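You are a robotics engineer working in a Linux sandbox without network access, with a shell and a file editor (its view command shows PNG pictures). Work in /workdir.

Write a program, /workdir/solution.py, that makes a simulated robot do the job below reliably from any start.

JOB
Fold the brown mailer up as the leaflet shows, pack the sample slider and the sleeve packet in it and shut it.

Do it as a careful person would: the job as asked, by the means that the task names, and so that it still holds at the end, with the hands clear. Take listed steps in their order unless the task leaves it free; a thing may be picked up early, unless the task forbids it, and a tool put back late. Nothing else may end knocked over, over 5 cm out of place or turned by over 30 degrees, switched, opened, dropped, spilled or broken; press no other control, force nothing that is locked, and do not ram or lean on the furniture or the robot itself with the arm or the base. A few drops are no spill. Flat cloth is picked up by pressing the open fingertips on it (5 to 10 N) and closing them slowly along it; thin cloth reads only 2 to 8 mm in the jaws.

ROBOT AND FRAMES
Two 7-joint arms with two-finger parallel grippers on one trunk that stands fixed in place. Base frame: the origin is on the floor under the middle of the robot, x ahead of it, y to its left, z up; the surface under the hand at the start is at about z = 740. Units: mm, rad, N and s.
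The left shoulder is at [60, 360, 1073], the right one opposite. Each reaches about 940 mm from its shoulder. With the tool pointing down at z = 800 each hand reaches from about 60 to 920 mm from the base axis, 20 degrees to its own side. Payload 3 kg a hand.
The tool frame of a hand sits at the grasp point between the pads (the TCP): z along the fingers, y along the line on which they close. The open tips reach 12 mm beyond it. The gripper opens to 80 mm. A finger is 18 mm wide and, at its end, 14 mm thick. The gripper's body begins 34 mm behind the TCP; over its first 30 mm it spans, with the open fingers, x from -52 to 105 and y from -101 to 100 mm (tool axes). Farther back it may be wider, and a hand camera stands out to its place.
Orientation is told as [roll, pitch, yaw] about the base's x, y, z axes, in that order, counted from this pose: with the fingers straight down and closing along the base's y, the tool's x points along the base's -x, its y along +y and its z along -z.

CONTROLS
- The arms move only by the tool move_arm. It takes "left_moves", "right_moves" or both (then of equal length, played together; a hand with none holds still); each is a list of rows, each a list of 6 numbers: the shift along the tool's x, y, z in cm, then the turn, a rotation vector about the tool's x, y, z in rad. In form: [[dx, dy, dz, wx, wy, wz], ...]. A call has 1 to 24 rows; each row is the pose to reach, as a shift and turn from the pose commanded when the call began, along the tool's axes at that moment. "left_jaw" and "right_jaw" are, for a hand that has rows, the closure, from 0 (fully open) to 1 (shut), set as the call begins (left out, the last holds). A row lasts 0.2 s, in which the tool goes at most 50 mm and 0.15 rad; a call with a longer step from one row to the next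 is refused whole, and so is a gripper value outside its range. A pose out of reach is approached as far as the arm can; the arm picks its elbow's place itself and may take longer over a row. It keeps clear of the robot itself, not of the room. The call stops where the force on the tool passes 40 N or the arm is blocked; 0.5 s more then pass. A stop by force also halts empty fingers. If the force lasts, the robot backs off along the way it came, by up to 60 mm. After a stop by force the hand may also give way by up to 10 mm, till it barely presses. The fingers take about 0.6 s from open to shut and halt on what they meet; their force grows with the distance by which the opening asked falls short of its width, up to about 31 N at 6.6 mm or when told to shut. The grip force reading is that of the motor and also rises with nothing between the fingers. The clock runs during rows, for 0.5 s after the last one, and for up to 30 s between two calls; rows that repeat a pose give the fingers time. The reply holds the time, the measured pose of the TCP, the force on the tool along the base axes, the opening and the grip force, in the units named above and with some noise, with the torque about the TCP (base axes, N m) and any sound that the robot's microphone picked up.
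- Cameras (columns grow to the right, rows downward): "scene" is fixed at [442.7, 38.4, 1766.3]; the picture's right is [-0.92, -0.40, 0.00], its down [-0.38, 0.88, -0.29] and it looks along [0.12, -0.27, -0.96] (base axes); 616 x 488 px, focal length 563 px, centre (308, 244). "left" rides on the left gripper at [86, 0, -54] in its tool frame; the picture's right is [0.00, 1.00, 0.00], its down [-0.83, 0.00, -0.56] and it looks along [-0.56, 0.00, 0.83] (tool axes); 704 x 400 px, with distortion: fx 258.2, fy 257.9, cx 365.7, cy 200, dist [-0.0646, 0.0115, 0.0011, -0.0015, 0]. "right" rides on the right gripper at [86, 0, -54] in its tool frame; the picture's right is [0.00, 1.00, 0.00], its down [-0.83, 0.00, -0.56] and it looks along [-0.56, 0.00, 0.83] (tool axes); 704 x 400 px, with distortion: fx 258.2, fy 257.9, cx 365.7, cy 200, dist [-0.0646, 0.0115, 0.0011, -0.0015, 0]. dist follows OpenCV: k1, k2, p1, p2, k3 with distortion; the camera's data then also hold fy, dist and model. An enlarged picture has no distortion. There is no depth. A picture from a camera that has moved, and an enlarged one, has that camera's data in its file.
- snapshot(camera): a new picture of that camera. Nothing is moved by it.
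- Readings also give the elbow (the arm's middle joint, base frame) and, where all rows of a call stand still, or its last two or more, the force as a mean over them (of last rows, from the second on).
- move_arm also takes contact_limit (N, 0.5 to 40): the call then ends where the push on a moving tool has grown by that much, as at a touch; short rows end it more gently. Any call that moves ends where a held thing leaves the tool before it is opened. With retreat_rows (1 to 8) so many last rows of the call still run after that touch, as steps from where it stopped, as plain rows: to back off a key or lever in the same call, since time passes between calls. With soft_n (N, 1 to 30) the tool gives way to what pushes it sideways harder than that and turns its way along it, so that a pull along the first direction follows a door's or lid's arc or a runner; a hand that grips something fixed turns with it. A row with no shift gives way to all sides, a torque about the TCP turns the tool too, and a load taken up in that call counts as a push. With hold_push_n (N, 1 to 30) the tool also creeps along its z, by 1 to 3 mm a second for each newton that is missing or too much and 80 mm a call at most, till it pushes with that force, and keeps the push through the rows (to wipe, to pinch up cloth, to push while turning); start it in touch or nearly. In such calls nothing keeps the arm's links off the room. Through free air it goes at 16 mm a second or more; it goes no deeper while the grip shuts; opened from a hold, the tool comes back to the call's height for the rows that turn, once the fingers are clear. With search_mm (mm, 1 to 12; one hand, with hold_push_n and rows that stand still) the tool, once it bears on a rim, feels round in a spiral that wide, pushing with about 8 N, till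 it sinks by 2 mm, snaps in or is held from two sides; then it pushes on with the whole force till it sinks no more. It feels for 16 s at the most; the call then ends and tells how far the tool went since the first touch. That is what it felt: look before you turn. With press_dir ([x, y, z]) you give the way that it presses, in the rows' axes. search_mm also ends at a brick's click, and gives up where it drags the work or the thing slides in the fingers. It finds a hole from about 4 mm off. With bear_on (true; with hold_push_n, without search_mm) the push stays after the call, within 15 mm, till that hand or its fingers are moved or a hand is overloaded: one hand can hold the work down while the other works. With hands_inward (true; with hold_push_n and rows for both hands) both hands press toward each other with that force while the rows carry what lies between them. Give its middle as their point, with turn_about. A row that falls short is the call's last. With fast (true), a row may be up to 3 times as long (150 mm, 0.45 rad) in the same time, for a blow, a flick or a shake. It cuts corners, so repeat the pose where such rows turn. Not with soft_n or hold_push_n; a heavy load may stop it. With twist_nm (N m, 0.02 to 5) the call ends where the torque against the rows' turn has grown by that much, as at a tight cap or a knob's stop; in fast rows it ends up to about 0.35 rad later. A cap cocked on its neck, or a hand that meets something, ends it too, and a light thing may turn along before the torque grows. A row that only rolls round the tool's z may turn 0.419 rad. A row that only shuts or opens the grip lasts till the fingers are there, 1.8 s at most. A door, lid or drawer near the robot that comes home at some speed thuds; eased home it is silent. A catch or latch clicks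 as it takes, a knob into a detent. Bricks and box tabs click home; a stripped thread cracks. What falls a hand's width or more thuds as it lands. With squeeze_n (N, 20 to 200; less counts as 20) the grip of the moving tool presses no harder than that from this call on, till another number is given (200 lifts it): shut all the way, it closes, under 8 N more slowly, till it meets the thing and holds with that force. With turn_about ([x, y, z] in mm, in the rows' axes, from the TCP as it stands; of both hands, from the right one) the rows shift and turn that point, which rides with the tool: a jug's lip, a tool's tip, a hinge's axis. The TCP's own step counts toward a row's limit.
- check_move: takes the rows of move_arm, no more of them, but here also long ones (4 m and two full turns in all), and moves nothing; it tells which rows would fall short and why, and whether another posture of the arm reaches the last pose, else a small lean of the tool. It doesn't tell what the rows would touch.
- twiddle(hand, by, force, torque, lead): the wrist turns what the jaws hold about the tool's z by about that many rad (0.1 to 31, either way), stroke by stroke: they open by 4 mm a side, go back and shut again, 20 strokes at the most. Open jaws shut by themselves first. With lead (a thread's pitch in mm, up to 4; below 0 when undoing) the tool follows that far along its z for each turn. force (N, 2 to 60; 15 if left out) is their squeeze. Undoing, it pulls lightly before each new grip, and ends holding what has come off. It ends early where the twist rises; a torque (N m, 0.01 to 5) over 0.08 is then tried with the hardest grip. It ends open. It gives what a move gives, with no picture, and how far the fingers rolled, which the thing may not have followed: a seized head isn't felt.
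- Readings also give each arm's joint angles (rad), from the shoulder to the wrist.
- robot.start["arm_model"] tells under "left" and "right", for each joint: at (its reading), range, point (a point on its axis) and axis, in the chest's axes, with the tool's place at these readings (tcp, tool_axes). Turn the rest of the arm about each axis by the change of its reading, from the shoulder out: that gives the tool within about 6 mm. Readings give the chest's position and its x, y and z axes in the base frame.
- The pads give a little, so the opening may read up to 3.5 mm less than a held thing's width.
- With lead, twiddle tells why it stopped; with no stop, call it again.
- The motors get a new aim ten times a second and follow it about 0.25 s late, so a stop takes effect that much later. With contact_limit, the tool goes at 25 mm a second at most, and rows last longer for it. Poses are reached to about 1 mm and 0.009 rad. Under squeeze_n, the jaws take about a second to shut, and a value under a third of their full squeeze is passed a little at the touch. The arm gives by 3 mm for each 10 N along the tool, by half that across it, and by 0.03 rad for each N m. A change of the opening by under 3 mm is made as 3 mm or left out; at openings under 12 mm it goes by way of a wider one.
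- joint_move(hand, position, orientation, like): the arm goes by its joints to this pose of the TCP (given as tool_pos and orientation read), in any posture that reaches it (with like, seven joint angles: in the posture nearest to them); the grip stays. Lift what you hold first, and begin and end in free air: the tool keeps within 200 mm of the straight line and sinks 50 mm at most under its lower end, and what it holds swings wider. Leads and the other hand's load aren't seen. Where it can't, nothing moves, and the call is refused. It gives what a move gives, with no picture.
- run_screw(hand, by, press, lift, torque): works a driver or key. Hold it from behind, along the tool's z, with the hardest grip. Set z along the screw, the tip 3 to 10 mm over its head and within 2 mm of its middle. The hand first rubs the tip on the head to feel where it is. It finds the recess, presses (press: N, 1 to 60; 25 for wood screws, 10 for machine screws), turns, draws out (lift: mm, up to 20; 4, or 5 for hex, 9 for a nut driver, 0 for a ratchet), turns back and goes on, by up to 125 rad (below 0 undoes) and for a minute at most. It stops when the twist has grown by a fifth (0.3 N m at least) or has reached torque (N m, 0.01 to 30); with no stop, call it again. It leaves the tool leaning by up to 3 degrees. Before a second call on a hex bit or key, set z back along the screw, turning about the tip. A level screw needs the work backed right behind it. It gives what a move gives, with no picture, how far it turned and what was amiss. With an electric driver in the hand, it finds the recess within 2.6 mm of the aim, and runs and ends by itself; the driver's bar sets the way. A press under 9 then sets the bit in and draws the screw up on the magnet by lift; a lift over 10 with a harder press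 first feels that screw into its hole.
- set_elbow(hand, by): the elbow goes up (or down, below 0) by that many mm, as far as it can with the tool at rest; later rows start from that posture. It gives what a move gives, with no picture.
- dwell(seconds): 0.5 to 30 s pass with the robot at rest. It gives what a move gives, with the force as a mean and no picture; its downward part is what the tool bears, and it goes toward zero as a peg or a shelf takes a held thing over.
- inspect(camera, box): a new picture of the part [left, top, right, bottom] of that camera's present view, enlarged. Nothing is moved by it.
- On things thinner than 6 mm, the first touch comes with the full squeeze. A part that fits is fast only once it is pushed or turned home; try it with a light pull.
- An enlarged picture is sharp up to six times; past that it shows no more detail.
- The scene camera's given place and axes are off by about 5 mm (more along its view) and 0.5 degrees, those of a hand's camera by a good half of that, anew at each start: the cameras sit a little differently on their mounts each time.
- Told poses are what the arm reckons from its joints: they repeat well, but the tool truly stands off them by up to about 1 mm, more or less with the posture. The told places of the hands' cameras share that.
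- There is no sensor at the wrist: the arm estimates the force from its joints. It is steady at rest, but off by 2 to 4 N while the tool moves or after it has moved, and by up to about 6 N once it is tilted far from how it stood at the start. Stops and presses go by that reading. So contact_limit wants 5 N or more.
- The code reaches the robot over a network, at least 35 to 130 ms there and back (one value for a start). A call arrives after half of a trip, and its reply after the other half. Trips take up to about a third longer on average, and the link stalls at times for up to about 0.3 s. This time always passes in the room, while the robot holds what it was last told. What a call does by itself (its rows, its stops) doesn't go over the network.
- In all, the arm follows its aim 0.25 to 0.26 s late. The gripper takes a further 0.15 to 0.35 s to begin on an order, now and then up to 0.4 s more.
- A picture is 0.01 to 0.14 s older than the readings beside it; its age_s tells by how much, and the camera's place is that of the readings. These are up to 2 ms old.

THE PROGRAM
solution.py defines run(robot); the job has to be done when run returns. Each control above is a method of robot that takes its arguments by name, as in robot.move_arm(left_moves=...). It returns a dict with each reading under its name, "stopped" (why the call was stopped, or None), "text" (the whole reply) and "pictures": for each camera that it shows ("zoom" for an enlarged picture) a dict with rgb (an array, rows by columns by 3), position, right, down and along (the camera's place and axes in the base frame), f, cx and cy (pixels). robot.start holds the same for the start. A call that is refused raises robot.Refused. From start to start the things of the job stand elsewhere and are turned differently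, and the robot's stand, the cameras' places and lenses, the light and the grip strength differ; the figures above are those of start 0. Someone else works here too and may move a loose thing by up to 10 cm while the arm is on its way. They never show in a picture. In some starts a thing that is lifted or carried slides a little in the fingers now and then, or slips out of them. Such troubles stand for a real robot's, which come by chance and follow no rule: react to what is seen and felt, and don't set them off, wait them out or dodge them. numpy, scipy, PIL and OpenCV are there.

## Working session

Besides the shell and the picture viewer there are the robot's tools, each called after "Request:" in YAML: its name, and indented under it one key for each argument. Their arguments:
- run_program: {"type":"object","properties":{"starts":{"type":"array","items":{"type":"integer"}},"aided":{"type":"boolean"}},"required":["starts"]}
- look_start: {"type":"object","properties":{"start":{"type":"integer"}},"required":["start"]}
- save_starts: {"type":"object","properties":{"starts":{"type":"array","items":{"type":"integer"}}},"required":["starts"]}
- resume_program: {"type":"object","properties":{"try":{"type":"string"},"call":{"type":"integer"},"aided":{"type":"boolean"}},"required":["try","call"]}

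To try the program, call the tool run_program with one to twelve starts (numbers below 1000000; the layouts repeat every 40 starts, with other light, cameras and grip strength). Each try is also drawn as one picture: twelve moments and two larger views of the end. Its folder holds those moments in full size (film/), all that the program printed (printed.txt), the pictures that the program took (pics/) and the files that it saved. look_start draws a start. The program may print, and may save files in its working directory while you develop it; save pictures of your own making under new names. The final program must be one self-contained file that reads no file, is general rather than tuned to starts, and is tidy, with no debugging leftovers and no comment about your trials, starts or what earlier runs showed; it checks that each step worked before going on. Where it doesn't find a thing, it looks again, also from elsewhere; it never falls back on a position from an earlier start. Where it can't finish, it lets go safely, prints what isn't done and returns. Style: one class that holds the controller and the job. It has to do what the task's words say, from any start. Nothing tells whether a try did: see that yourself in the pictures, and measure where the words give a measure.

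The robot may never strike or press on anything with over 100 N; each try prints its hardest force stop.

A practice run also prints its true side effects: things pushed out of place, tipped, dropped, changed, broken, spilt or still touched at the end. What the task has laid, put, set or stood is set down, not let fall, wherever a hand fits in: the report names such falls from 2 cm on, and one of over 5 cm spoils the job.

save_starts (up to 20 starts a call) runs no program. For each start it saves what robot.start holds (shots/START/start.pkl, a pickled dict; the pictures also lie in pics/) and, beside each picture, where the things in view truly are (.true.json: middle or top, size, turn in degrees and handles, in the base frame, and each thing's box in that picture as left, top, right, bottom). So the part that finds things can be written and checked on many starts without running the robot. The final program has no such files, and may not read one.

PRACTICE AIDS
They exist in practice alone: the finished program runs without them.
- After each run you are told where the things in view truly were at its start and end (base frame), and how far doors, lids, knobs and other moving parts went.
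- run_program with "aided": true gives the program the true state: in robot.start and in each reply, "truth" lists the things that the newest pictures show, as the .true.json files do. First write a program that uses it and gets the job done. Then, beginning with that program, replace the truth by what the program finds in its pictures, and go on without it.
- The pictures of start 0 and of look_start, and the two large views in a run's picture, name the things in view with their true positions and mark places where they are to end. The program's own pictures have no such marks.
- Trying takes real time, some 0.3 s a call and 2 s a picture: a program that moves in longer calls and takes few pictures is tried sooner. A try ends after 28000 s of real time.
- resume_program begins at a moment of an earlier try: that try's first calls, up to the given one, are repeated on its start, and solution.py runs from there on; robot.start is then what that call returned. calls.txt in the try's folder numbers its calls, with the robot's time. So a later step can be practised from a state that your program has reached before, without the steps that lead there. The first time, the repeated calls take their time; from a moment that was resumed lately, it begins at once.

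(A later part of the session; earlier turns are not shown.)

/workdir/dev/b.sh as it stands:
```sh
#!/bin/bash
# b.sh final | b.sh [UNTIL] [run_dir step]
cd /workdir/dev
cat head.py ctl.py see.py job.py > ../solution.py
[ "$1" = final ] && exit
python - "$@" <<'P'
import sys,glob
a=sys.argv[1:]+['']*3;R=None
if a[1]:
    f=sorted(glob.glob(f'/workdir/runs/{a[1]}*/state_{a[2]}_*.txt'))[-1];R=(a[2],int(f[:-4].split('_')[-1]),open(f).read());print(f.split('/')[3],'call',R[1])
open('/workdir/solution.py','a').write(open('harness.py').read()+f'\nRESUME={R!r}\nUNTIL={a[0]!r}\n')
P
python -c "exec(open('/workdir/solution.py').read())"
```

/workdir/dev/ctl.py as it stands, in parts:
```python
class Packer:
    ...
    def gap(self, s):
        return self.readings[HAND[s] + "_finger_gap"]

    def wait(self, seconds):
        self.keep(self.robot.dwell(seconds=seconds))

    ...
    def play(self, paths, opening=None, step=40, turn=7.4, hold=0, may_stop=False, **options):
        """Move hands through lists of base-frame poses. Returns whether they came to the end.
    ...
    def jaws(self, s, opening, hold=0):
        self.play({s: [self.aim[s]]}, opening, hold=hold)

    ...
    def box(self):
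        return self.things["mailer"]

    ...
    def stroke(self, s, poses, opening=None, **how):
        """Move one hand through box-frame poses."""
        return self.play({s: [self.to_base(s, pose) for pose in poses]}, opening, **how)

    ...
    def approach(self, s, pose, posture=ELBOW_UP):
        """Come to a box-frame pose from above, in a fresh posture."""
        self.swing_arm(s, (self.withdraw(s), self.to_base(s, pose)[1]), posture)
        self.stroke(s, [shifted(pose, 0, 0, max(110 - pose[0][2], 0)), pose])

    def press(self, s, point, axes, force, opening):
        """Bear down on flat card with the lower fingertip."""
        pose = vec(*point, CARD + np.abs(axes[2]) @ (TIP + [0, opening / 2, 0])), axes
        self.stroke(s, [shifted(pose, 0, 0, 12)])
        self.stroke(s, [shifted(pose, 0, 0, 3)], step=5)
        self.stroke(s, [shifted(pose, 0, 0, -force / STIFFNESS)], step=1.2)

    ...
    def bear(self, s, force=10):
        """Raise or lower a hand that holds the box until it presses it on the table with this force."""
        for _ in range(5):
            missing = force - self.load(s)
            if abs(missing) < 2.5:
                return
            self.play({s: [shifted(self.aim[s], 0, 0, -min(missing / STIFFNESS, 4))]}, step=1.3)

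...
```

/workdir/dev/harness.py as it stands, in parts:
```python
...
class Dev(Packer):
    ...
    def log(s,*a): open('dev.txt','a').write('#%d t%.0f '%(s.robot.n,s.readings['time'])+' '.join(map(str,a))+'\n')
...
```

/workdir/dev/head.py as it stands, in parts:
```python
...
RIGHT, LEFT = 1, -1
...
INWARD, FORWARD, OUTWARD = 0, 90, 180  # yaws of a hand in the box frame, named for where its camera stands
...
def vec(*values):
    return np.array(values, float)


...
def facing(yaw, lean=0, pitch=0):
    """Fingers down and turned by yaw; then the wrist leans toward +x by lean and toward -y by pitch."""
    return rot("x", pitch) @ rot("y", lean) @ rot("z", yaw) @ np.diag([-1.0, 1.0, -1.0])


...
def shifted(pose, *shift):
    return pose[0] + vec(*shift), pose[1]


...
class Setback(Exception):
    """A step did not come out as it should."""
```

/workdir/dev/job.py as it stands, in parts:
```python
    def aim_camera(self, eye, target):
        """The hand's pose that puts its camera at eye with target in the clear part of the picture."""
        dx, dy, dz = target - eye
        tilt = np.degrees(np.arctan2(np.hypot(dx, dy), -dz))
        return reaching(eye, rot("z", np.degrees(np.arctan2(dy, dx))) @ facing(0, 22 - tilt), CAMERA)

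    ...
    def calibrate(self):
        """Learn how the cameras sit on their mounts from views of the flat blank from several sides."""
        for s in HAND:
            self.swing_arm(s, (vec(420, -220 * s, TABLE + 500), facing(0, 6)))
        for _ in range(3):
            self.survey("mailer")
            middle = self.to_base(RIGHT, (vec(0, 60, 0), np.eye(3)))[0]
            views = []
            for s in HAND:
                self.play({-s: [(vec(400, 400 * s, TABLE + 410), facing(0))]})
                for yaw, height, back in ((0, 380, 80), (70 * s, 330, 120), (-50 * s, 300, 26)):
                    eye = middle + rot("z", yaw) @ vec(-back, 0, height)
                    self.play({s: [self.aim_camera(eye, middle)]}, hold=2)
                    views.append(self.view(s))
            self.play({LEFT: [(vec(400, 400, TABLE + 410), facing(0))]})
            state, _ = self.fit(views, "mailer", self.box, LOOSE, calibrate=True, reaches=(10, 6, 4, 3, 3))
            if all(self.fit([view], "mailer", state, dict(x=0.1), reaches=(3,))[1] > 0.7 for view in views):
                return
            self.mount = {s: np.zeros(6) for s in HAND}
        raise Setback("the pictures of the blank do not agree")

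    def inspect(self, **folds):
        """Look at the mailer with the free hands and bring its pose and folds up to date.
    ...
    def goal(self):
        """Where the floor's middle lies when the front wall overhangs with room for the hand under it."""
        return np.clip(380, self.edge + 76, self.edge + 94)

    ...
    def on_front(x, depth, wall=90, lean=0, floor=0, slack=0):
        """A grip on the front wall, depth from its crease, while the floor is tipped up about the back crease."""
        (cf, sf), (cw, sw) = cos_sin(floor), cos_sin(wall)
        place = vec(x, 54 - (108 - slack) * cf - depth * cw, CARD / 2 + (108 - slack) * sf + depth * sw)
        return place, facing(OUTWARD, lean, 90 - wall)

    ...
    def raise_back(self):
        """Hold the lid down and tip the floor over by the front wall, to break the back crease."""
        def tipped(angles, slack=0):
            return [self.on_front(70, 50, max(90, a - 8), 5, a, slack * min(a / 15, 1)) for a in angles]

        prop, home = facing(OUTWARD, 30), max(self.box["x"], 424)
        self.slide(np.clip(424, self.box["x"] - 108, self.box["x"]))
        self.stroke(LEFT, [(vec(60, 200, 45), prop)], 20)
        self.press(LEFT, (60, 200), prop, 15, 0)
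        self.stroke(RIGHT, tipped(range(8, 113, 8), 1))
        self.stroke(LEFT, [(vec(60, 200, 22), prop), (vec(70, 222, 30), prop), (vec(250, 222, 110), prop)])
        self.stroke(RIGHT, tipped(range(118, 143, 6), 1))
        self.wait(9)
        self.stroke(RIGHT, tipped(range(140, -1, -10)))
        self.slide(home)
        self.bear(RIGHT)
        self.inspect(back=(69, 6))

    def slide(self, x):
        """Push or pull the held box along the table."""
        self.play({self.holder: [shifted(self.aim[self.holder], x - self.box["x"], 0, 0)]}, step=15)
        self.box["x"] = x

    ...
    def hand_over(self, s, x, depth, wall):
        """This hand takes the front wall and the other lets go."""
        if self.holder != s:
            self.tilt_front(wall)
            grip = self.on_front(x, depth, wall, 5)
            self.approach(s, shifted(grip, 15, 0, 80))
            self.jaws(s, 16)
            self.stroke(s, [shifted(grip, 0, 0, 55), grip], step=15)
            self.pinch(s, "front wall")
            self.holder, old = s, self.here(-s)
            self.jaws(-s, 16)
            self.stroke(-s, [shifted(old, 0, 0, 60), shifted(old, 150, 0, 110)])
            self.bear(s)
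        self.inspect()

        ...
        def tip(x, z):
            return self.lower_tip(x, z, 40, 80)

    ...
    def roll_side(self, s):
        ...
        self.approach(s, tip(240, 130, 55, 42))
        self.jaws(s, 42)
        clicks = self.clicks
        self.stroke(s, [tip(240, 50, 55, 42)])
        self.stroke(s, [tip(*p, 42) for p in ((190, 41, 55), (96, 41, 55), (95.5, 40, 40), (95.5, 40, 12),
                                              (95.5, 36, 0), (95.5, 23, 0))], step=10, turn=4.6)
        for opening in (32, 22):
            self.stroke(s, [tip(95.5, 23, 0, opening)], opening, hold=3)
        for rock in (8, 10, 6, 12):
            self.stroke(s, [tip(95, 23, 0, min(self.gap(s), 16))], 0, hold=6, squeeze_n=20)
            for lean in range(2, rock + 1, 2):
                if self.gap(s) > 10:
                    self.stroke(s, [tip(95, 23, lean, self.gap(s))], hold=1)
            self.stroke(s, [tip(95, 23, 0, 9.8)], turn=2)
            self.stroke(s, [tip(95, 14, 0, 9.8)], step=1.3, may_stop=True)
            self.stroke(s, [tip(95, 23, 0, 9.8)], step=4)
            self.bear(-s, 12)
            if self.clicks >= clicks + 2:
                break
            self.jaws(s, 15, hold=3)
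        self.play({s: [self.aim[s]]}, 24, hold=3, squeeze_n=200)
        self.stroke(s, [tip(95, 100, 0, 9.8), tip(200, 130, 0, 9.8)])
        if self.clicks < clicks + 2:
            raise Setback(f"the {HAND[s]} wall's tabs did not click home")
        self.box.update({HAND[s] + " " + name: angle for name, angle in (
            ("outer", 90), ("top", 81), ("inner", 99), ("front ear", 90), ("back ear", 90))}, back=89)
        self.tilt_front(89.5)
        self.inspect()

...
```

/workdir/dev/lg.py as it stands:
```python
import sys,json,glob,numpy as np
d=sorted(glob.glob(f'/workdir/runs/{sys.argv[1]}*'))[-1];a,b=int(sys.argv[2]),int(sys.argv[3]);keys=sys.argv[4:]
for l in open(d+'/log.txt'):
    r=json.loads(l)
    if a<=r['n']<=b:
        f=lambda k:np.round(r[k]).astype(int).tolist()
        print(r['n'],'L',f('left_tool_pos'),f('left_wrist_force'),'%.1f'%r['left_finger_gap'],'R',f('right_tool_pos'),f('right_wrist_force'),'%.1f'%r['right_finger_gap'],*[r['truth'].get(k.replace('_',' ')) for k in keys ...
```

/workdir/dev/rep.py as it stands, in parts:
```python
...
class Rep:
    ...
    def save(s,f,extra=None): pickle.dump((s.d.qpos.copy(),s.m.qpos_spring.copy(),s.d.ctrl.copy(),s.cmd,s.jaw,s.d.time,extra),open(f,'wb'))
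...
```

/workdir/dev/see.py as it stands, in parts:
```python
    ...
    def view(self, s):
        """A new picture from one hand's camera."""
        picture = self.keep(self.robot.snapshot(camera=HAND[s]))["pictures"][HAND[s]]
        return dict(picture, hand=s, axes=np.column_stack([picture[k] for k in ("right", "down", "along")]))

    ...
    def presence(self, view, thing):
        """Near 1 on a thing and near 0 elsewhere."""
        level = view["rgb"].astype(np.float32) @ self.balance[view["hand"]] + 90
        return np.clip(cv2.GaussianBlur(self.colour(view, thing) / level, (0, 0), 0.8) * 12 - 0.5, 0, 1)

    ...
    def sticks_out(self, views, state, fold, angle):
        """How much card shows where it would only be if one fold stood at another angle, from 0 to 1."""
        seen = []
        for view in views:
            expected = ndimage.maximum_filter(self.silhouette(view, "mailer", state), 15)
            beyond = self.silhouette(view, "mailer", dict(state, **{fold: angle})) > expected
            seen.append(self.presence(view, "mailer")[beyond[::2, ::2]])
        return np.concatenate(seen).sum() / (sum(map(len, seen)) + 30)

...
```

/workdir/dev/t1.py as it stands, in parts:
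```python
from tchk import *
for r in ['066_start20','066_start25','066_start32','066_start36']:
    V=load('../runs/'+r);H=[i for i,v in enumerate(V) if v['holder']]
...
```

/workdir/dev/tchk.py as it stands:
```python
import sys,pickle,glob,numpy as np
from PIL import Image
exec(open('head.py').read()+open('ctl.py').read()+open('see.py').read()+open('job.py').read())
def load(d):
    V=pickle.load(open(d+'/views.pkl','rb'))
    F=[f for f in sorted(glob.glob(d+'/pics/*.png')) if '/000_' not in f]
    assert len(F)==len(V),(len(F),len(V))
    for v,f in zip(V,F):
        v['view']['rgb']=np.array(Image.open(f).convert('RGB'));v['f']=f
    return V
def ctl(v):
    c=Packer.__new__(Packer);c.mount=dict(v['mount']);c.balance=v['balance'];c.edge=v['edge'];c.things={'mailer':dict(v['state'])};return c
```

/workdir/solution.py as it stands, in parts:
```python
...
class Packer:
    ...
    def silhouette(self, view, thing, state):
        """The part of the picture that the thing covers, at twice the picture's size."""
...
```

```bash
cd /workdir/dev; cat > rl4.py <<'P'
import sys,json,glob,numpy as np
d=sorted(glob.glob(f'/workdir/runs/{sys.argv[1]}'))[-1];a,b=int(sys.argv[2]),int(sys.argv[3]);h=sys.argv[4] if len(sys.argv)>4 else 'right';o_='left' if h=='right' else 'right'
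S=lambda a:np.sin(np.radians(a));C=lambda a:np.cos(np.radians(a));T={}
for l in open(d+'/log.txt'):
    r=json.loads(l);T.update(r['truth'])
    if a<=r['n']<=b:
        o,t,i=[T[h+x] for x in(' outer',' top',' inner')];m=T['mailer'];p=np.array(r[h+'_tool_pos'])-[m[0],m[1],740];y=m[3]
        print(r['n'],o,t,i,'tab %.1f %.1f'%(93.3+63*C(o)+6.8*C(o+t)+62*C(o+t+i),1.5+63*S(o)+6.8*S(o+t)+63.3*S(o+t+i)),'tcp %.1f %.1f %.1f'%(p[0]*C(y)+p[1]*S(y),-p[0]*S(y)+p[1]*C(y),p[2]),'gap %.1f grip %.0f'%(r[h+'_finger_gap'],r[h+'_gripper_force']),np.round(r[h+'_wrist_force']).astype(int),np.round(r[o_+'_wrist_force']).astype(int),'f',T['front'],'b',T['back'])
P
python rl4.py 071_start0 185 200; echo; python rl4.py 071_start10 203 214; echo;  python rl4.py 071_start18 168 190; echo; grep -n "square_upR\|click" ../runs/071_start{3,24,38}/dev.txt | cut -c1-100
```

```text
185 45.7 1.3 1.3 tab 183.2 98.8 tcp 239.2 -0.9 74.4 gap 42.0 grip 0 [ 1 -1  2] [-1 -1 12] f 91.5 b 88.4
186 89.9 69.0 43.2 tab 29.6 43.1 tcp 85.1 -4.1 60.7 gap 42.2 grip 0 [ 0 -3  3] [ 1  3 13] f 91.4 b 88.3
187 87.6 79.5 65.9 tab 52.0 15.4 tcp 76.2 -3.3 35.8 gap 42.2 grip 0 [2 1 1] [-1 -1 11] f 91.3 b 88.3
188 88.2 77.4 77.7 tab 60.8 9.6 tcp 81.4 -2.2 35.2 gap 32.5 grip 1 [1 2 1] [-1  0 11] f 91.3 b 88.2
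189 88.9 75.1 90.3 tab 71.2 5.4 tcp 85.0 -1.9 35.3 gap 22.8 grip 1 [0 2 0] [-1 -1 10] f 91.3 b 88.3
190 90.0 69.9 110.2 tab 87.0 3.5 tcp 89.5 -1.8 35.5 gap 9.2 grip 20 [ 2 -5  0] [-1  0 12] f 91.2 b 88.1
191 90.0 69.9 110.2 tab 87.0 3.5 tcp 89.8 -2.1 35.5 gap 9.2 grip 20 [1 0 0] [ 0 -1 11] f 91.2 b 88.1
192 90.0 70.4 109.7 tab 87.0 3.5 tcp 89.7 -1.8 34.4 gap 9.2 grip 20 [-7 -4 20] [ 0 -1 12] f 91.2 b 88.1
193 90.0 70.4 109.6 tab 86.9 3.5 tcp 89.7 -1.7 35.2 gap 9.2 grip 20 [-1  0  0] [ 2 -1 10] f 91.2 b 88.1
194 89.8 68.7 108.3 tab 83.7 3.8 tcp 90.8 -1.7 35.3 gap 15.3 grip 0 [ 0 -2  0] [ 1 -1 12] f 91.2 b 88.1
195 90.3 68.9 111.1 tab 86.9 3.6 tcp 89.4 -1.7 35.1 gap 9.2 grip 21 [ 1 -6  0] [ 0  0 13] f 91.2 b 88.0
196 90.0 69.1 111.0 tab 87.1 3.6 tcp 89.6 -1.7 35.2 gap 9.2 grip 21 [-1 -1  0] [ 1  0 12] f 91.2 b 88.0
197 90.0 69.7 110.4 tab 87.0 3.6 tcp 89.7 -1.7 34.9 gap 9.2 grip 22 [-5 -5 21] [ 1 -1 11] f 91.2 b 88.0
198 90.0 69.9 110.1 tab 86.9 3.5 tcp 89.8 -1.9 35.0 gap 9.2 grip 21 [-1  0  0] [ 1 -1 12] f 91.2 b 88.0
199 89.8 68.6 108.3 tab 83.6 3.8 tcp 90.8 -1.7 35.0 gap 15.3 grip 1 [-1 -2 -1] [ 0 -1 12] f 91.2 b 88.0
200 90.2 68.9 111.1 tab 86.9 3.6 tcp 89.4 -1.1 35.1 gap 9.2 grip 21 [-2 -6  2] [ 0  0 11] f 91.2 b 88.0

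203 46.3 1.3 1.3 tab 182.2 99.8 tcp 236.8 4.0 74.0 gap 42.0 grip 0 [-1  0  1] [-1  0 12] f 91.3 b 87.2
204 89.4 72.4 37.9 tab 29.1 45.3 tcp 81.8 -0.7 60.0 gap 42.2 grip 1 [0 0 2] [ 1  6 10] f 91.3 b 87.1
205 88.8 75.2 68.5 tab 50.3 16.1 tcp 74.6 -0.4 36.0 gap 42.2 grip 1 [ 0 -1  0] [-2  4 13] f 91.3 b 87.2
206 88.6 76.1 79.0 tab 60.8 9.5 tcp 80.4 -1.1 35.9 gap 30.2 grip 3 [-1 -4  1] [ 0  4 13] f 91.3 b 87.2
207 89.1 76.4 87.7 tab 69.8 5.6 tcp 84.5 -0.6 35.5 gap 22.2 grip 2 [ 0  0 -1] [-1  3 13] f 91.2 b 87.2
208 90.4 70.4 109.7 tab 87.0 3.4 tcp 89.5 -0.6 35.9 gap 9.1 grip 21 [ 1 -7  0] [ 0  4 12] f 91.2 b 87.1
209 90.0 70.6 109.5 tab 87.0 3.5 tcp 89.9 -0.6 36.0 gap 9.1 grip 21 [-2  1  2] [ 2  3 12] f 91.2 b 87.1
210 90.3 70.9 109.2 tab 87.0 3.4 tcp 89.8 -0.5 35.8 gap 9.1 grip 20 [-8 -5 21] [ 1  3 12] f 91.2 b 87.1
211 90.0 71.5 108.6 tab 87.0 3.4 tcp 90.0 -0.6 35.8 gap 9.1 grip 21 [-1  0 -1] [ 2  3 12] f 91.2 b 87.1
212 89.7 68.1 107.0 tab 81.7 4.0 tcp 89.8 -0.7 35.8 gap 15.4 grip 1 [-1  1 -2] [ 2  3 13] f 91.2 b 87.1
213 90.3 68.6 111.4 tab 87.0 3.6 tcp 89.7 -0.6 35.9 gap 9.1 grip 22 [-1 -6  2] [ 2  3 13] f 91.2 b 87.1
214 90.2 68.7 111.4 tab 87.1 3.6 tcp 89.8 -0.7 36.0 gap 9.1 grip 21 [-1 -1  0] [ 1  4 13] f 91.2 b 87.1

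168 46.3 1.3 1.3 tab 182.2 99.8 tcp 238.3 3.0 73.9 gap 41.9 grip 0 [0 4 2] [ 0  0 12] f 91.4 b 87.4
169 89.7 70.5 40.7 tab 29.3 44.2 tcp 83.9 -1.1 60.8 gap 42.2 grip 1 [0 0 8] [ 1  2 12] f 91.4 b 87.4
170 87.6 79.6 65.5 tab 51.7 15.6 tcp 75.6 -0.5 35.3 gap 42.2 grip 0 [0 1 3] [ 0 -1 13] f 91.3 b 87.4
171 88.1 77.5 76.7 tab 60.0 10.1 tcp 80.7 -0.1 35.4 gap 32.3 grip 1 [1 4 2] [ 0  0 14] f 91.3 b 87.4
172 88.8 75.3 89.2 tab 70.3 5.7 tcp 84.3 0.9 35.7 gap 22.4 grip 1 [-2  2  0] [-1  0 13] f 91.3 b 87.4
173 90.3 70.6 109.5 tab 87.0 3.4 tcp 89.8 1.7 35.4 gap 9.2 grip 20 [ 2 -4  1] [ 0  2 12] f 91.2 b 87.1
174 90.0 70.8 109.3 tab 87.0 3.4 tcp 90.0 1.7 35.5 gap 9.2 grip 19 [0 3 1] [ 0  2 12] f 91.2 b 87.1
175 90.0 73.1 107.1 tab 87.0 3.2 tcp 90.3 1.5 34.7 gap 9.2 grip 20 [-5 -1 23] [ 1  2 11] f 91.2 b 87.2
176 89.9 74.0 106.2 tab 87.0 3.1 tcp 90.4 1.3 34.8 gap 9.2 grip 20 [0 4 1] [ 0  2 12] f 91.2 b 87.1
177 89.8 73.4 105.6 tab 85.7 3.2 tcp 90.7 1.5 34.7 gap 15.2 grip 0 [1 2 0] [ 0  1 12] f 91.2 b 87.2
178 90.3 73.1 107.1 tab 87.0 3.1 tcp 90.0 1.7 34.7 gap 9.2 grip 18 [ 2 -1  2] [-1  2 12] f 91.2 b 87.2
179 89.9 73.1 107.0 tab 86.9 3.2 tcp 90.0 1.5 35.2 gap 9.2 grip 17 [1 4 2] [-1  2 13] f 91.2 b 87.2
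180 90.0 73.9 106.3 tab 87.0 3.1 tcp 90.3 1.8 34.2 gap 9.2 grip 18 [-4 -1 22] [ 0  1 12] f 91.2 b 87.2
181 89.8 74.3 105.9 tab 87.0 3.1 tcp 90.4 1.3 35.0 gap 9.2 grip 18 [1 4 2] [ 0  2 12] f 91.2 b 87.2
182 89.8 73.6 105.5 tab 85.8 3.2 tcp 90.7 1.8 35.2 gap 15.2 grip 0 [0 1 2] [ 0  0 12] f 91.2 b 87.2
183 90.2 73.7 106.5 tab 87.0 3.1 tcp 89.4 1.5 35.0 gap 9.2 grip 26 [-2 -3  3] [ 0  0 12] f 91.2 b 87.2
184 89.9 73.9 106.3 tab 87.0 3.1 tcp 89.7 1.1 35.1 gap 9.2 grip 26 [-1  3  2] [-1  1 13] f 91.2 b 87.2
185 89.9 74.0 106.2 tab 87.0 3.1 tcp 89.7 1.3 34.9 gap 9.2 grip 25 [-8  0 26] [ 2 -1 10] f 91.2 b 87.2
186 89.8 74.3 105.9 tab 87.0 3.1 tcp 89.8 1.4 35.0 gap 9.2 grip 26 [-3  4  4] [ 1 -1 11] f 91.2 b 87.2
187 89.8 73.6 105.5 tab 85.8 3.2 tcp 90.2 1.8 35.1 gap 15.2 grip 0 [-1  1  1] [ 0  0 12] f 91.2 b 87.2
188 90.2 73.2 106.9 tab 86.9 3.1 tcp 90.1 1.8 35.2 gap 9.2 grip 20 [-1 -3  3] [ 0  1 12] f 91.2 b 87.2
189 89.9 73.4 106.8 tab 87.0 3.2 tcp 90.4 1.4 35.2 gap 9.2 grip 20 [0 2 1] [-1  1 13] f 91.2 b 87.3
190 89.9 74.7 105.5 tab 87.0 3.0 tcp 89.5 1.4 34.9 gap 9.2 grip 20 [-8 -2 24] [ 2  0 10] f 91.2 b 87.3

../runs/071_start3/dev.txt:12:#184 t359 square_upR front~92(91) back~86(86) lid~-2(-1) sh0.75 true-e
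../runs/071_start3/dev.txt:13:#198 t385   ! heard: click, click
../runs/071_start3/dev.txt:17:#249 t475   ! heard: click, click
../runs/071_start24/dev.txt:12:#171 t345 square_upR front~92(91) back~87(87) lid~-2(-1) sh0.75 true-
../runs/071_start24/dev.txt:13:#185 t372   ! heard: click, click
../runs/071_start24/dev.txt:17:#237 t459   ! heard: click, click
../runs/071_start38/dev.txt:14:#215 t421 square_upR front~92(91) back~86(86) lid~-2(-1) sh0.75 true-
../runs/071_start38/dev.txt:15:#228 t447   ! heard: click, click
../runs/071_start38/dev.txt:19:#279 t535   ! heard: click, click
```

```bash
cd /workdir/dev; python lg.py 071_start39 72 88 mailer front back lid; echo; grep -n "RETRY" -B3 -A3 ../runs/071_start1/dev.txt | cut -c1-150; n=$(grep RETRY ../runs/071_start1/dev.txt | sed 's/^#\([0-9]*\).*/\1/'); python lg.py 071_start1/ $((n-5)) $((n+1)) mailer front; sed -n 850,856p ../runs/071_start39/solution.py
cat > t2.py <<'P'
from tchk import *
ims=[]
for r,k,f in [('071_start12',1,'left front ear'),('071_start38',1,'left front ear')]:
    V=load('../runs/'+r);H=[i for i,v in enumerate(V) if v['holder']]
    v=V[H[k]];c=ctl(v);st=dict(c.box);st[f]=91;im=v['view']['rgb'].copy()
    e=ndimage.maximum_filter(c.silhouette(v['view'],'mailer',st),15)
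    for a,col in((0,(255,0,0)),):
        b=(c.silhouette(v['view'],'mailer',dict(st,**{f:a}))>e)[::2,::2];print(b.sum())
        cv2.drawContours(im,cv2.findContours(b.astype(np.uint8),cv2.RETR_LIST,cv2.CHAIN_APPROX_NONE)[0],-1,col,1)
    ims.append(im)
Image.fromarray(np.hstack(ims)).save('/tmp/a.png')
P
python t2.py
```

```text
72 L [442, 34, 758] [0, -2, 20] 79.8 R [342, -69, 806] [-4, 1, 0] 48.5 [384.0, -1.0, 741.0, -90.0] 82.1 -0.0 0.0
73 L [442, 34, 758] [2, -2, 20] 79.8 R [342, -69, 805] [-4, -1, 1] 16.8 [385.0, -1.0, 741.0, -90.0] 98.8 -0.0 0.0
74 L [442, 34, 758] [1, -2, 20] 79.8 R [328, -70, 792] [0, -1, 1] 16.6 [385.0, -1.0, 741.0, -90.0] 79.4 -0.0 0.0
75 L [442, 34, 758] [-1, -2, 21] 79.8 R [329, -69, 792] [3, 2, -1] 2.8 [384.0, -1.0, 741.0, -90.0] 88.5 -0.0 0.0
76 L [441, 34, 775] [3, -2, -1] 79.8 R [328, -70, 792] [-1, 0, 1] 2.8 [383.0, -2.0, 742.0, -90.0] 89.0 0.2 0.0
77 L [441, 34, 775] [3, -2, -1] 79.8 R [328, -70, 792] [0, 0, 0] 2.8 [383.0, -2.0, 742.0, -91.0] 89.3 0.1 -0.0
78 L [583, 58, 785] [2, -3, 1] 20.0 R [328, -70, 792] [0, 1, 0] 2.8 [382.0, -2.0, 742.0, -90.0] 89.4 0.1 0.0
79 L [584, 57, 770] [2, -2, 2] 20.0 R [328, -70, 792] [-1, 0, 1] 2.8 [382.0, -2.0, 742.0, -90.0] 89.4 0.1 0.0
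80 L [583, 57, 761] [2, -3, 1] 20.0 R [328, -70, 792] [-1, 1, 0] 2.8 [382.0, -2.0, 742.0, -90.0] 89.3 0.1 0.0
81 L [584, 57, 758] [-3, -1, 13] 20.0 R [328, -70, 792] [1, 1, -1] 2.8 [382.0, -2.0, 742.0, -90.0] 89.3 0.1 -0.0
82 L [586, 58, 758] [5, -1, 12] 19.6 R [489, -72, 893] [-2, 0, 8] 2.8 [458.0, -2.0, 793.0, -90.0] -4.0 108.5 0.3
83 L [608, 246, 850] [1, -4, 1] 20.0 R [489, -72, 893] [-2, -2, 8] 2.8 [459.0, -2.0, 793.0, -90.0] -4.4 108.7 0.3
84 L [607, 246, 850] [2, -4, 1] 20.0 R [557, -72, 848] [0, 1, 9] 2.8 [480.0, -2.0, 779.0, -90.0] -4.3 137.9 2.2
85 L [607, 247, 850] [2, -4, 1] 20.0 R [558, -72, 848] [0, 1, 8] 2.8 [480.0, -2.0, 779.0, -91.0] -4.5 138.0 2.3
86 L [607, 247, 850] [1, -2, 0] 20.0 R [328, -71, 793] [0, 0, 2] 2.8 [383.0, -2.0, 742.0, -91.0] 88.5 68.7 0.2
87 L [607, 247, 850] [1, -2, 0] 34.0 R [328, -71, 793] [0, 0, 1] 2.8 [383.0, -2.0, 742.0, -91.0] 88.4 68.7 0.2
88 L [608, 287, 960] [3, -2, 0] 34.0 R [328, -71, 793] [1, 0, 1] 2.8 [383.0, -2.0, 742.0, -91.0] 88.5 68.7 0.2

7-#121 t220     sticks left front ear 0.01
8-#132 t250 fold_earsL Lbe~91(92) sh0.71 true-est(0.2 -0.9 z2 -0.2) Lfe=90 Lbe=92
9-#138 t260   ! stopped in row 4 (left hand): the force on the tool passed its limit at 40 N (the readings are from after the stop); the commanded pos
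10:#138 t260 RETRY Setback('stopped in row 4 (left hand): the force on the tool passed its limit at 40 N (the readings are from after the stop); the c
11-#159 t293 hand_overL  sh0.75 true-est(0.8 -3.4 z2 0.5) 
12-#168 t316     sticks right front ear 0.00
13-#179 t347 fold_earsR Rfe~91(77) Rbe~91(93) sh0.74 true-est(0.9 -2.9 z2 0.7) Rfe=77 Lfe=88 Rbe=93
        self.stroke(RIGHT, tipped(range(8, 113, 8), 1))
        self.stroke(LEFT, [(vec(60, 200, 22), prop), (vec(70, 222, 30), prop), (vec(250, 222, 110), prop)])
        self.stroke(RIGHT, tipped(range(118, 143, 6), 1))
        self.wait(9)
        self.stroke(RIGHT, tipped(range(140, -1, -10)))
        self.slide(home)
        self.bear(RIGHT)
2390
2701Traceback (most recent call last):
  File "/workdir/dev/lg.py", line 3, in <module>
    for l in open(d+'/log.txt'):
             ~~~~^^^^^^^^^^^^^^
NotADirectoryError: [Errno 20] Not a directory: '/workdir/runs/071_start1/views.pkl/log.txt'
```

View /tmp/a.png

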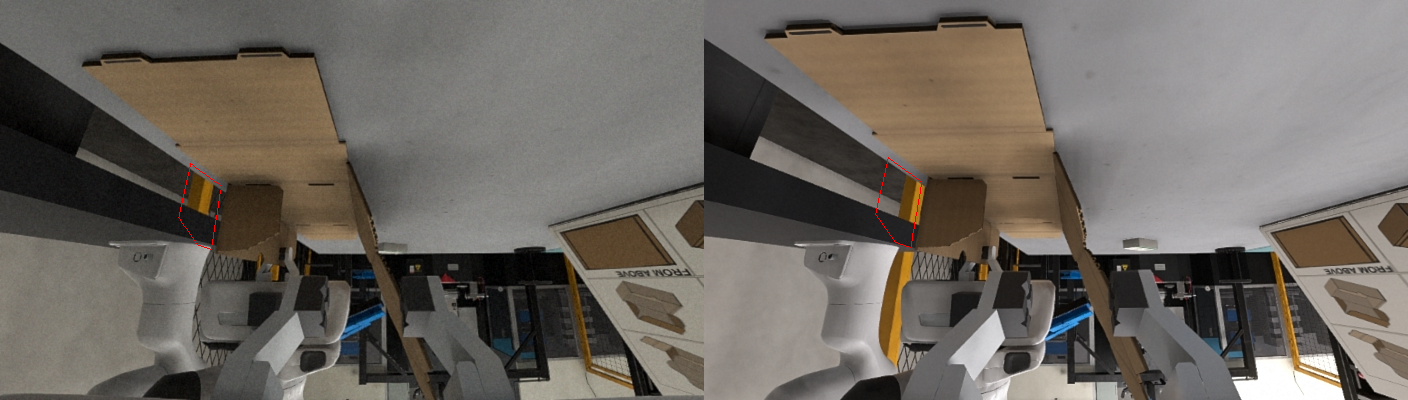

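```bash
cd /workdir/dev; sed -i "s|glob.glob(f'/workdir/runs/{sys.argv\[1\]}\*'))\[-1\]|glob.glob(f'/workdir/runs/{sys.argv[1]}'))[-1]|" lg.py; python lg.py 071_start1 132 159 mailer front left_front_ear | cut -c1-150; grep -n "^13[5-8]" ../runs/071_start1/calls.txt | cut -c1-300; grep "short" ../runs/071_start4/dev.txt | head -3; python lg.py 071_start4 5 16
```

```text
133 L [350, 177, 1090] [1, 1, -1] 80.0 R [365, -69, 792] [-4, 0, 9] 2.8 [427.0, -2.0, 742.0, -92.0] 84.2 89.4
134 L [430, 288, 960] [1, 0, 0] 80.0 R [365, -69, 792] [-2, 0, 9] 2.8 [427.0, -2.0, 742.0, -91.0] 84.2 89.4
135 L [430, 288, 960] [1, -1, -1] 80.0 R [365, -69, 792] [-2, 1, 8] 2.8 [427.0, -2.0, 742.0, -91.0] 84.2 89.4
136 L [374, 90, 850] [2, 0, 1] 80.0 R [365, -69, 792] [-2, 1, 9] 2.8 [427.0, -2.0, 742.0, -91.0] 84.2 89.4
137 L [374, 90, 850] [2, 1, 0] 15.9 R [365, -69, 792] [-2, 0, 7] 2.8 [427.0, -2.0, 742.0, -91.0] 84.2 89.4
138 L [374, 74, 818] [1, -1, 0] 15.9 R [365, -70, 792] [-1, -1, 2] 2.8 [427.0, -2.0, 742.0, -91.0] 84.0 89.4
139 L [374, 74, 818] [0, -2, 0] 29.9 R [365, -69, 792] [-2, 0, 2] 2.8 [427.0, -2.0, 742.0, -91.0] 83.7 89.4
140 L [367, 81, 960] [1, 0, -1] 29.9 R [365, -69, 792] [-2, 0, 2] 2.8 [427.0, -2.0, 742.0, -91.0] 83.7 89.4
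141 L [367, 81, 960] [1, 0, -1] 29.9 R [366, -68, 792] [-3, 0, 10] 2.8 [427.0, -1.0, 742.0, -91.0] 84.1 89.4
142 L [429, 289, 960] [1, -1, -1] 29.9 R [366, -68, 792] [-2, 0, 8] 2.8 [427.0, -1.0, 742.0, -91.0] 84.0 89.4
143 L [349, 177, 1090] [3, -2, -1] 29.9 R [366, -68, 792] [-2, 0, 8] 2.8 [427.0, -1.0, 742.0, -91.0] 84.0 89.4
144 L [350, 177, 1090] [1, 0, 0] 80.0 R [366, -68, 792] [-3, -1, 9] 2.8 [427.0, -1.0, 741.0, -91.0] 84.0 89.4
146 L [350, 177, 1090] [1, 0, 0] 80.0 R [366, -68, 792] [-1, 2, 8] 2.5 [427.0, -1.0, 742.0, -91.0] 84.3 89.4
147 L [430, 289, 960] [2, 0, 0] 80.0 R [366, -68, 792] [-3, -2, 10] 2.8 [427.0, -1.0, 741.0, -91.0] 84.2 89.4
148 L [430, 289, 960] [1, 1, 0] 80.0 R [366, -68, 792] [-2, 0, 8] 2.8 [427.0, -1.0, 742.0, -91.0] 84.2 89.4
149 L [374, 89, 850] [0, 1, -1] 80.0 R [366, -68, 792] [-2, 1, 8] 2.8 [427.0, -1.0, 742.0, -91.0] 84.3 89.4
150 L [374, 90, 850] [0, 1, -1] 16.1 R [366, -68, 792] [-2, 1, 8] 2.8 [427.0, -1.0, 742.0, -91.0] 84.3 89.4
151 L [374, 75, 771] [0, 0, 2] 16.1 R [366, -68, 792] [-2, -1, 9] 2.8 [427.0, -1.0, 741.0, -91.0] 84.4 89.4
152 L [373, 75, 771] [1, 0, 4] 2.5 R [366, -68, 792] [0, 1, 7] 2.5 [428.0, -2.0, 741.0, -92.0] 84.6 89.4
153 L [374, 75, 771] [2, 0, 2] 2.5 R [366, -68, 792] [-1, 0, 0] 15.6 [429.0, -2.0, 741.0, -92.0] 84.4 89.4
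154 L [374, 75, 771] [0, -2, 3] 2.5 R [362, -219, 899] [-1, 0, 0] 15.6 [429.0, -1.0, 741.0, -91.0] 84.4 89.4
155 L [374, 75, 771] [-2, 0, 12] 2.5 R [363, -219, 899] [-2, 0, 0] 15.6 [429.0, -1.0, 742.0, -91.0] 84.4 89.4
156 L [374, 74, 771] [0, -2, 9] 2.5 R [432, -291, 959] [-3, 0, 0] 15.6 [429.0, -2.0, 742.0, -91.0] 84.4 89.4
157 L [374, 75, 771] [-1, -2, 9] 2.5 R [350, -180, 1090] [0, 0, 1] 15.6 [429.0, -2.0, 742.0, -91.0] 84.4 89.4
158 L [374, 74, 771] [-2, -1, 11] 2.5 R [351, -180, 1090] [0, 1, 0] 80.0 [429.0, -2.0, 742.0, -91.0] 84.4 89.4
135:135 255.0 s joint_move
136:136 257.0 s move_arm
137:137 258.5 s move_arm
138:138 259.9 s move_arm
#14 t27   ! left hand out of reach, approached as far as the arm can: row 15 (row 15: the arm is stretched; short by 23.0 mm and 0.0 rad)
#30 t57   ! left hand out of reach, approached as far as the arm can: row 15 (row 15: the arm is stretched; short by 23.0 mm and 0.0 rad)
#46 t88   ! left hand out of reach, approached as far as the arm can: row 15 (row 15: the arm is stretched; short by 23.0 mm and 0.0 rad)
6 L [400, 400, 1150] [-2, -3, 0] 80.0 R [420, -220, 1240] [0, 0, -1] 80.0
7 L [400, 400, 1150] [0, 0, 0] 80.0 R [688, -145, 1052] [0, 0, -2] 80.0
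9 L [400, 400, 1150] [-1, -2, 0] 80.0 R [680, -179, 1013] [1, 0, 0] 80.0
11 L [400, 400, 1150] [1, -1, 0] 80.0 R [718, -177, 964] [-1, 2, -1] 80.0
13 L [400, 400, 1150] [-1, 0, 0] 80.0 R [400, -400, 1149] [1, 0, -1] 80.0
14 L [659, -92, 1061] [-1, 0, 0] 80.0 R [400, -400, 1150] [1, 1, -1] 80.0
15 L [659, -92, 1061] [-1, -1, 0] 80.0 R [400, -400, 1150] [1, 1, -1] 80.0
16 L [659, -92, 1061] [-1, -1, 0] 80.0 R [400, -400, 1150] [1, 1, -1] 80.0
```

```bash
cd /workdir/dev; cat > ed.py <<'P'
def edit(path,*pairs):
    s=open(path).read()
    for p in pairs:
        if len(p)==2:
            assert s.count(p[0])==1,(s.count(p[0]),p[0]);s=s.replace(*p)
        else:
            i=s.index(p[0]);k=s.index(p[1],i) if p[1] else len(s);s=s[:i]+p[2]+s[k:]
    open(path,'w').write(s)
P
python - <<'P'
from ed import edit
edit('job.py',
('self.play({s: [self.aim_camera(eye, middle)]}, hold=2)','self.play({s: [self.aim_camera(eye, middle)]}, hold=2, may_stop=True)'),
('self.stroke(s, [shifted(grip, 0, 0, 55), grip], step=15)','self.stroke(s, [self.on_front(x, 85, wall, 5), grip], step=10)'),
('        for rock in (8, 10, 6, 12):','        self.stroke(s, [tip(95, 100','''        for loose in (8.5, 7.5, 9, 6.5):
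            self.stroke(s, [tip(95, 23, 0, min(self.gap(s), 16))], 0, hold=6, squeeze_n=20)
            for lean in (2, 4, 6, 8, 10):
                if self.gap(s) > 10:
                    self.stroke(s, [tip(95, 23, lean, self.gap(s))], hold=1)
            self.stroke(s, [tip(95, 23, 0, 9.8)], turn=2)
            self.play({s: [self.aim[s]]}, 15, hold=2, squeeze_n=200)
            self.jaws(s, loose, hold=4)
            self.stroke(s, [tip(95, 14, 0, 9.8)], step=1.3, may_stop=True)
            self.stroke(s, [tip(95, 23, 0, 9.8)], step=4)
            self.bear(-s, 12)
            if self.clicks >= clicks + 2:
                break
        self.jaws(s, 24)
'''),
('        prop, home = facing','    def slide(self','''        prop = facing(OUTWARD, 30)
        self.slide(np.clip(424, self.box["x"] - 108, self.box["x"]))
        if self.box.get("back", 0) < 45:
            self.approach(LEFT, (vec(60, 200, 45), prop))
            self.jaws(LEFT, 20)
            self.press(LEFT, (60, 200), prop, 15, 0)
            self.stroke(RIGHT, tipped(range(8, 113, 8), 1))
            self.stroke(LEFT, [(vec(60, 200, 22), prop), (vec(70, 222, 30), prop), (vec(250, 222, 110), prop)])
            self.stroke(RIGHT, tipped(range(118, 143, 6), 1))
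            self.wait(9)
            self.box["back"] = 69
            self.stroke(RIGHT, tipped(range(140, 5, -10)))
        self.stroke(RIGHT, tipped([0]), step=3)
        self.slide(max(self.goal(), 424))
        self.bear(RIGHT)
        self.inspect(back=(69, 6))
        if self.box["back"] < 58:
            raise Setback("the back wall does not stay up")

'''))
edit('see.py',
('''            seen.append(self.presence(view, "mailer")[beyond[::2, ::2]])''','''            muted = 4.0 * view["rgb"][..., 2] > view["rgb"][..., 0]
            seen.append((self.presence(view, "mailer") * muted)[beyond[::2, ::2]])'''))
edit('job.py',('> 0.35:','> 0.4:'))
P
cat > t3.py <<'P'
from tchk import *
for r in sorted(glob.glob('../runs/071*')):
    V=load(r);H=[i for i,v in enumerate(V) if v['holder']]
    if len(H)<5: continue
    v=V[H[1]];c=ctl(v);st=dict(c.box);f='left front ear';st[f]=91
    m=c.silhouette(v['view'],'mailer',c.box)[::2,::2]>0;rgb=v['view']['rgb'][m&(c.presence(v['view'],'mailer')>.9)].astype(float)
    print(r[-7:],'%.2f'%c.sticks_out([v['view']],st,f,0),np.round(np.percentile(rgb[:,2]/rgb[:,0],[1,5,50]),2),end=' | ')
P
python t3.py; sed -i "s/'066_start25','066_start32','066_start36'/'066_start32'/" t1.py; python t1.py | grep "0\.[3-9]" | cut -c1-70 | tr '\n' ';'
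```

```text
_start0 0.00 [0.4  0.43 0.56] | _start1 0.01 [0.42 0.47 0.62] | start10 0.00 [0.46 0.48 0.61] | start12 0.09 [0.1  0.36 0.59] | start18 0.04 [0.22 0.42 0.56] | _start2 0.04 [0.24 0.52 0.66] | start24 0.00 [0.43 0.45 0.59] | _start3 0.04 [0.22 0.46 0.6 ] | start38 0.06 [0.14 0.47 0.61] | _start5 0.00 [0.47 0.5  0.65] |     left back ear 0.00/0.00 0.80/0.44;    right back ear 0.00/0.00 0.85/0.60;    right outer 0.00/0.00 0.93/0.78;    back 0.00/0.00 0.89/0.86;    left outer 0.00/0.00 0.91/0.77;    left wing 0.00/0.00 0.59/0.00;    lid 0.00/0.00 0.71/0.60;    left back ear 0.00/0.00 0.93/0.58;    right back ear 0.00/0.00 0.88/0.45;    right outer 0.00/0.00 0.92/0.79;    back 0.09/0.01 0.93/0.89;    left outer 0.00/0.00 0.90/0.76;    left wing 0.00/0.00 0.66/0.00;    lid 0.00/0.00 0.73/0.59;
```

```bash
cd /workdir/dev; ./b.sh; cat > sum.sh <<'P'
#!/bin/bash
cd /workdir/runs; for d in ${1}*; do echo "${d#*_}: $(grep -h "RETRY\|FAILED\|OK grip\|unmoved False\|stopped\|short\|sticks.* 0\.[2-9]" $d/dev.txt | grep -v "left the tool\|changed by as much" | cut -c1-${2:-170} | tr '\n' '|') clicks@$(grep -h click $d/dev.txt | cut -d' ' -f1 | tr '\n' ' ') $(grep -h "^#[0-9]* t[0-9]* shut" $d/dev.txt | sed 's/.*) //')"; done
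P
chmod +x sum.sh
```

```text
(no output)
```

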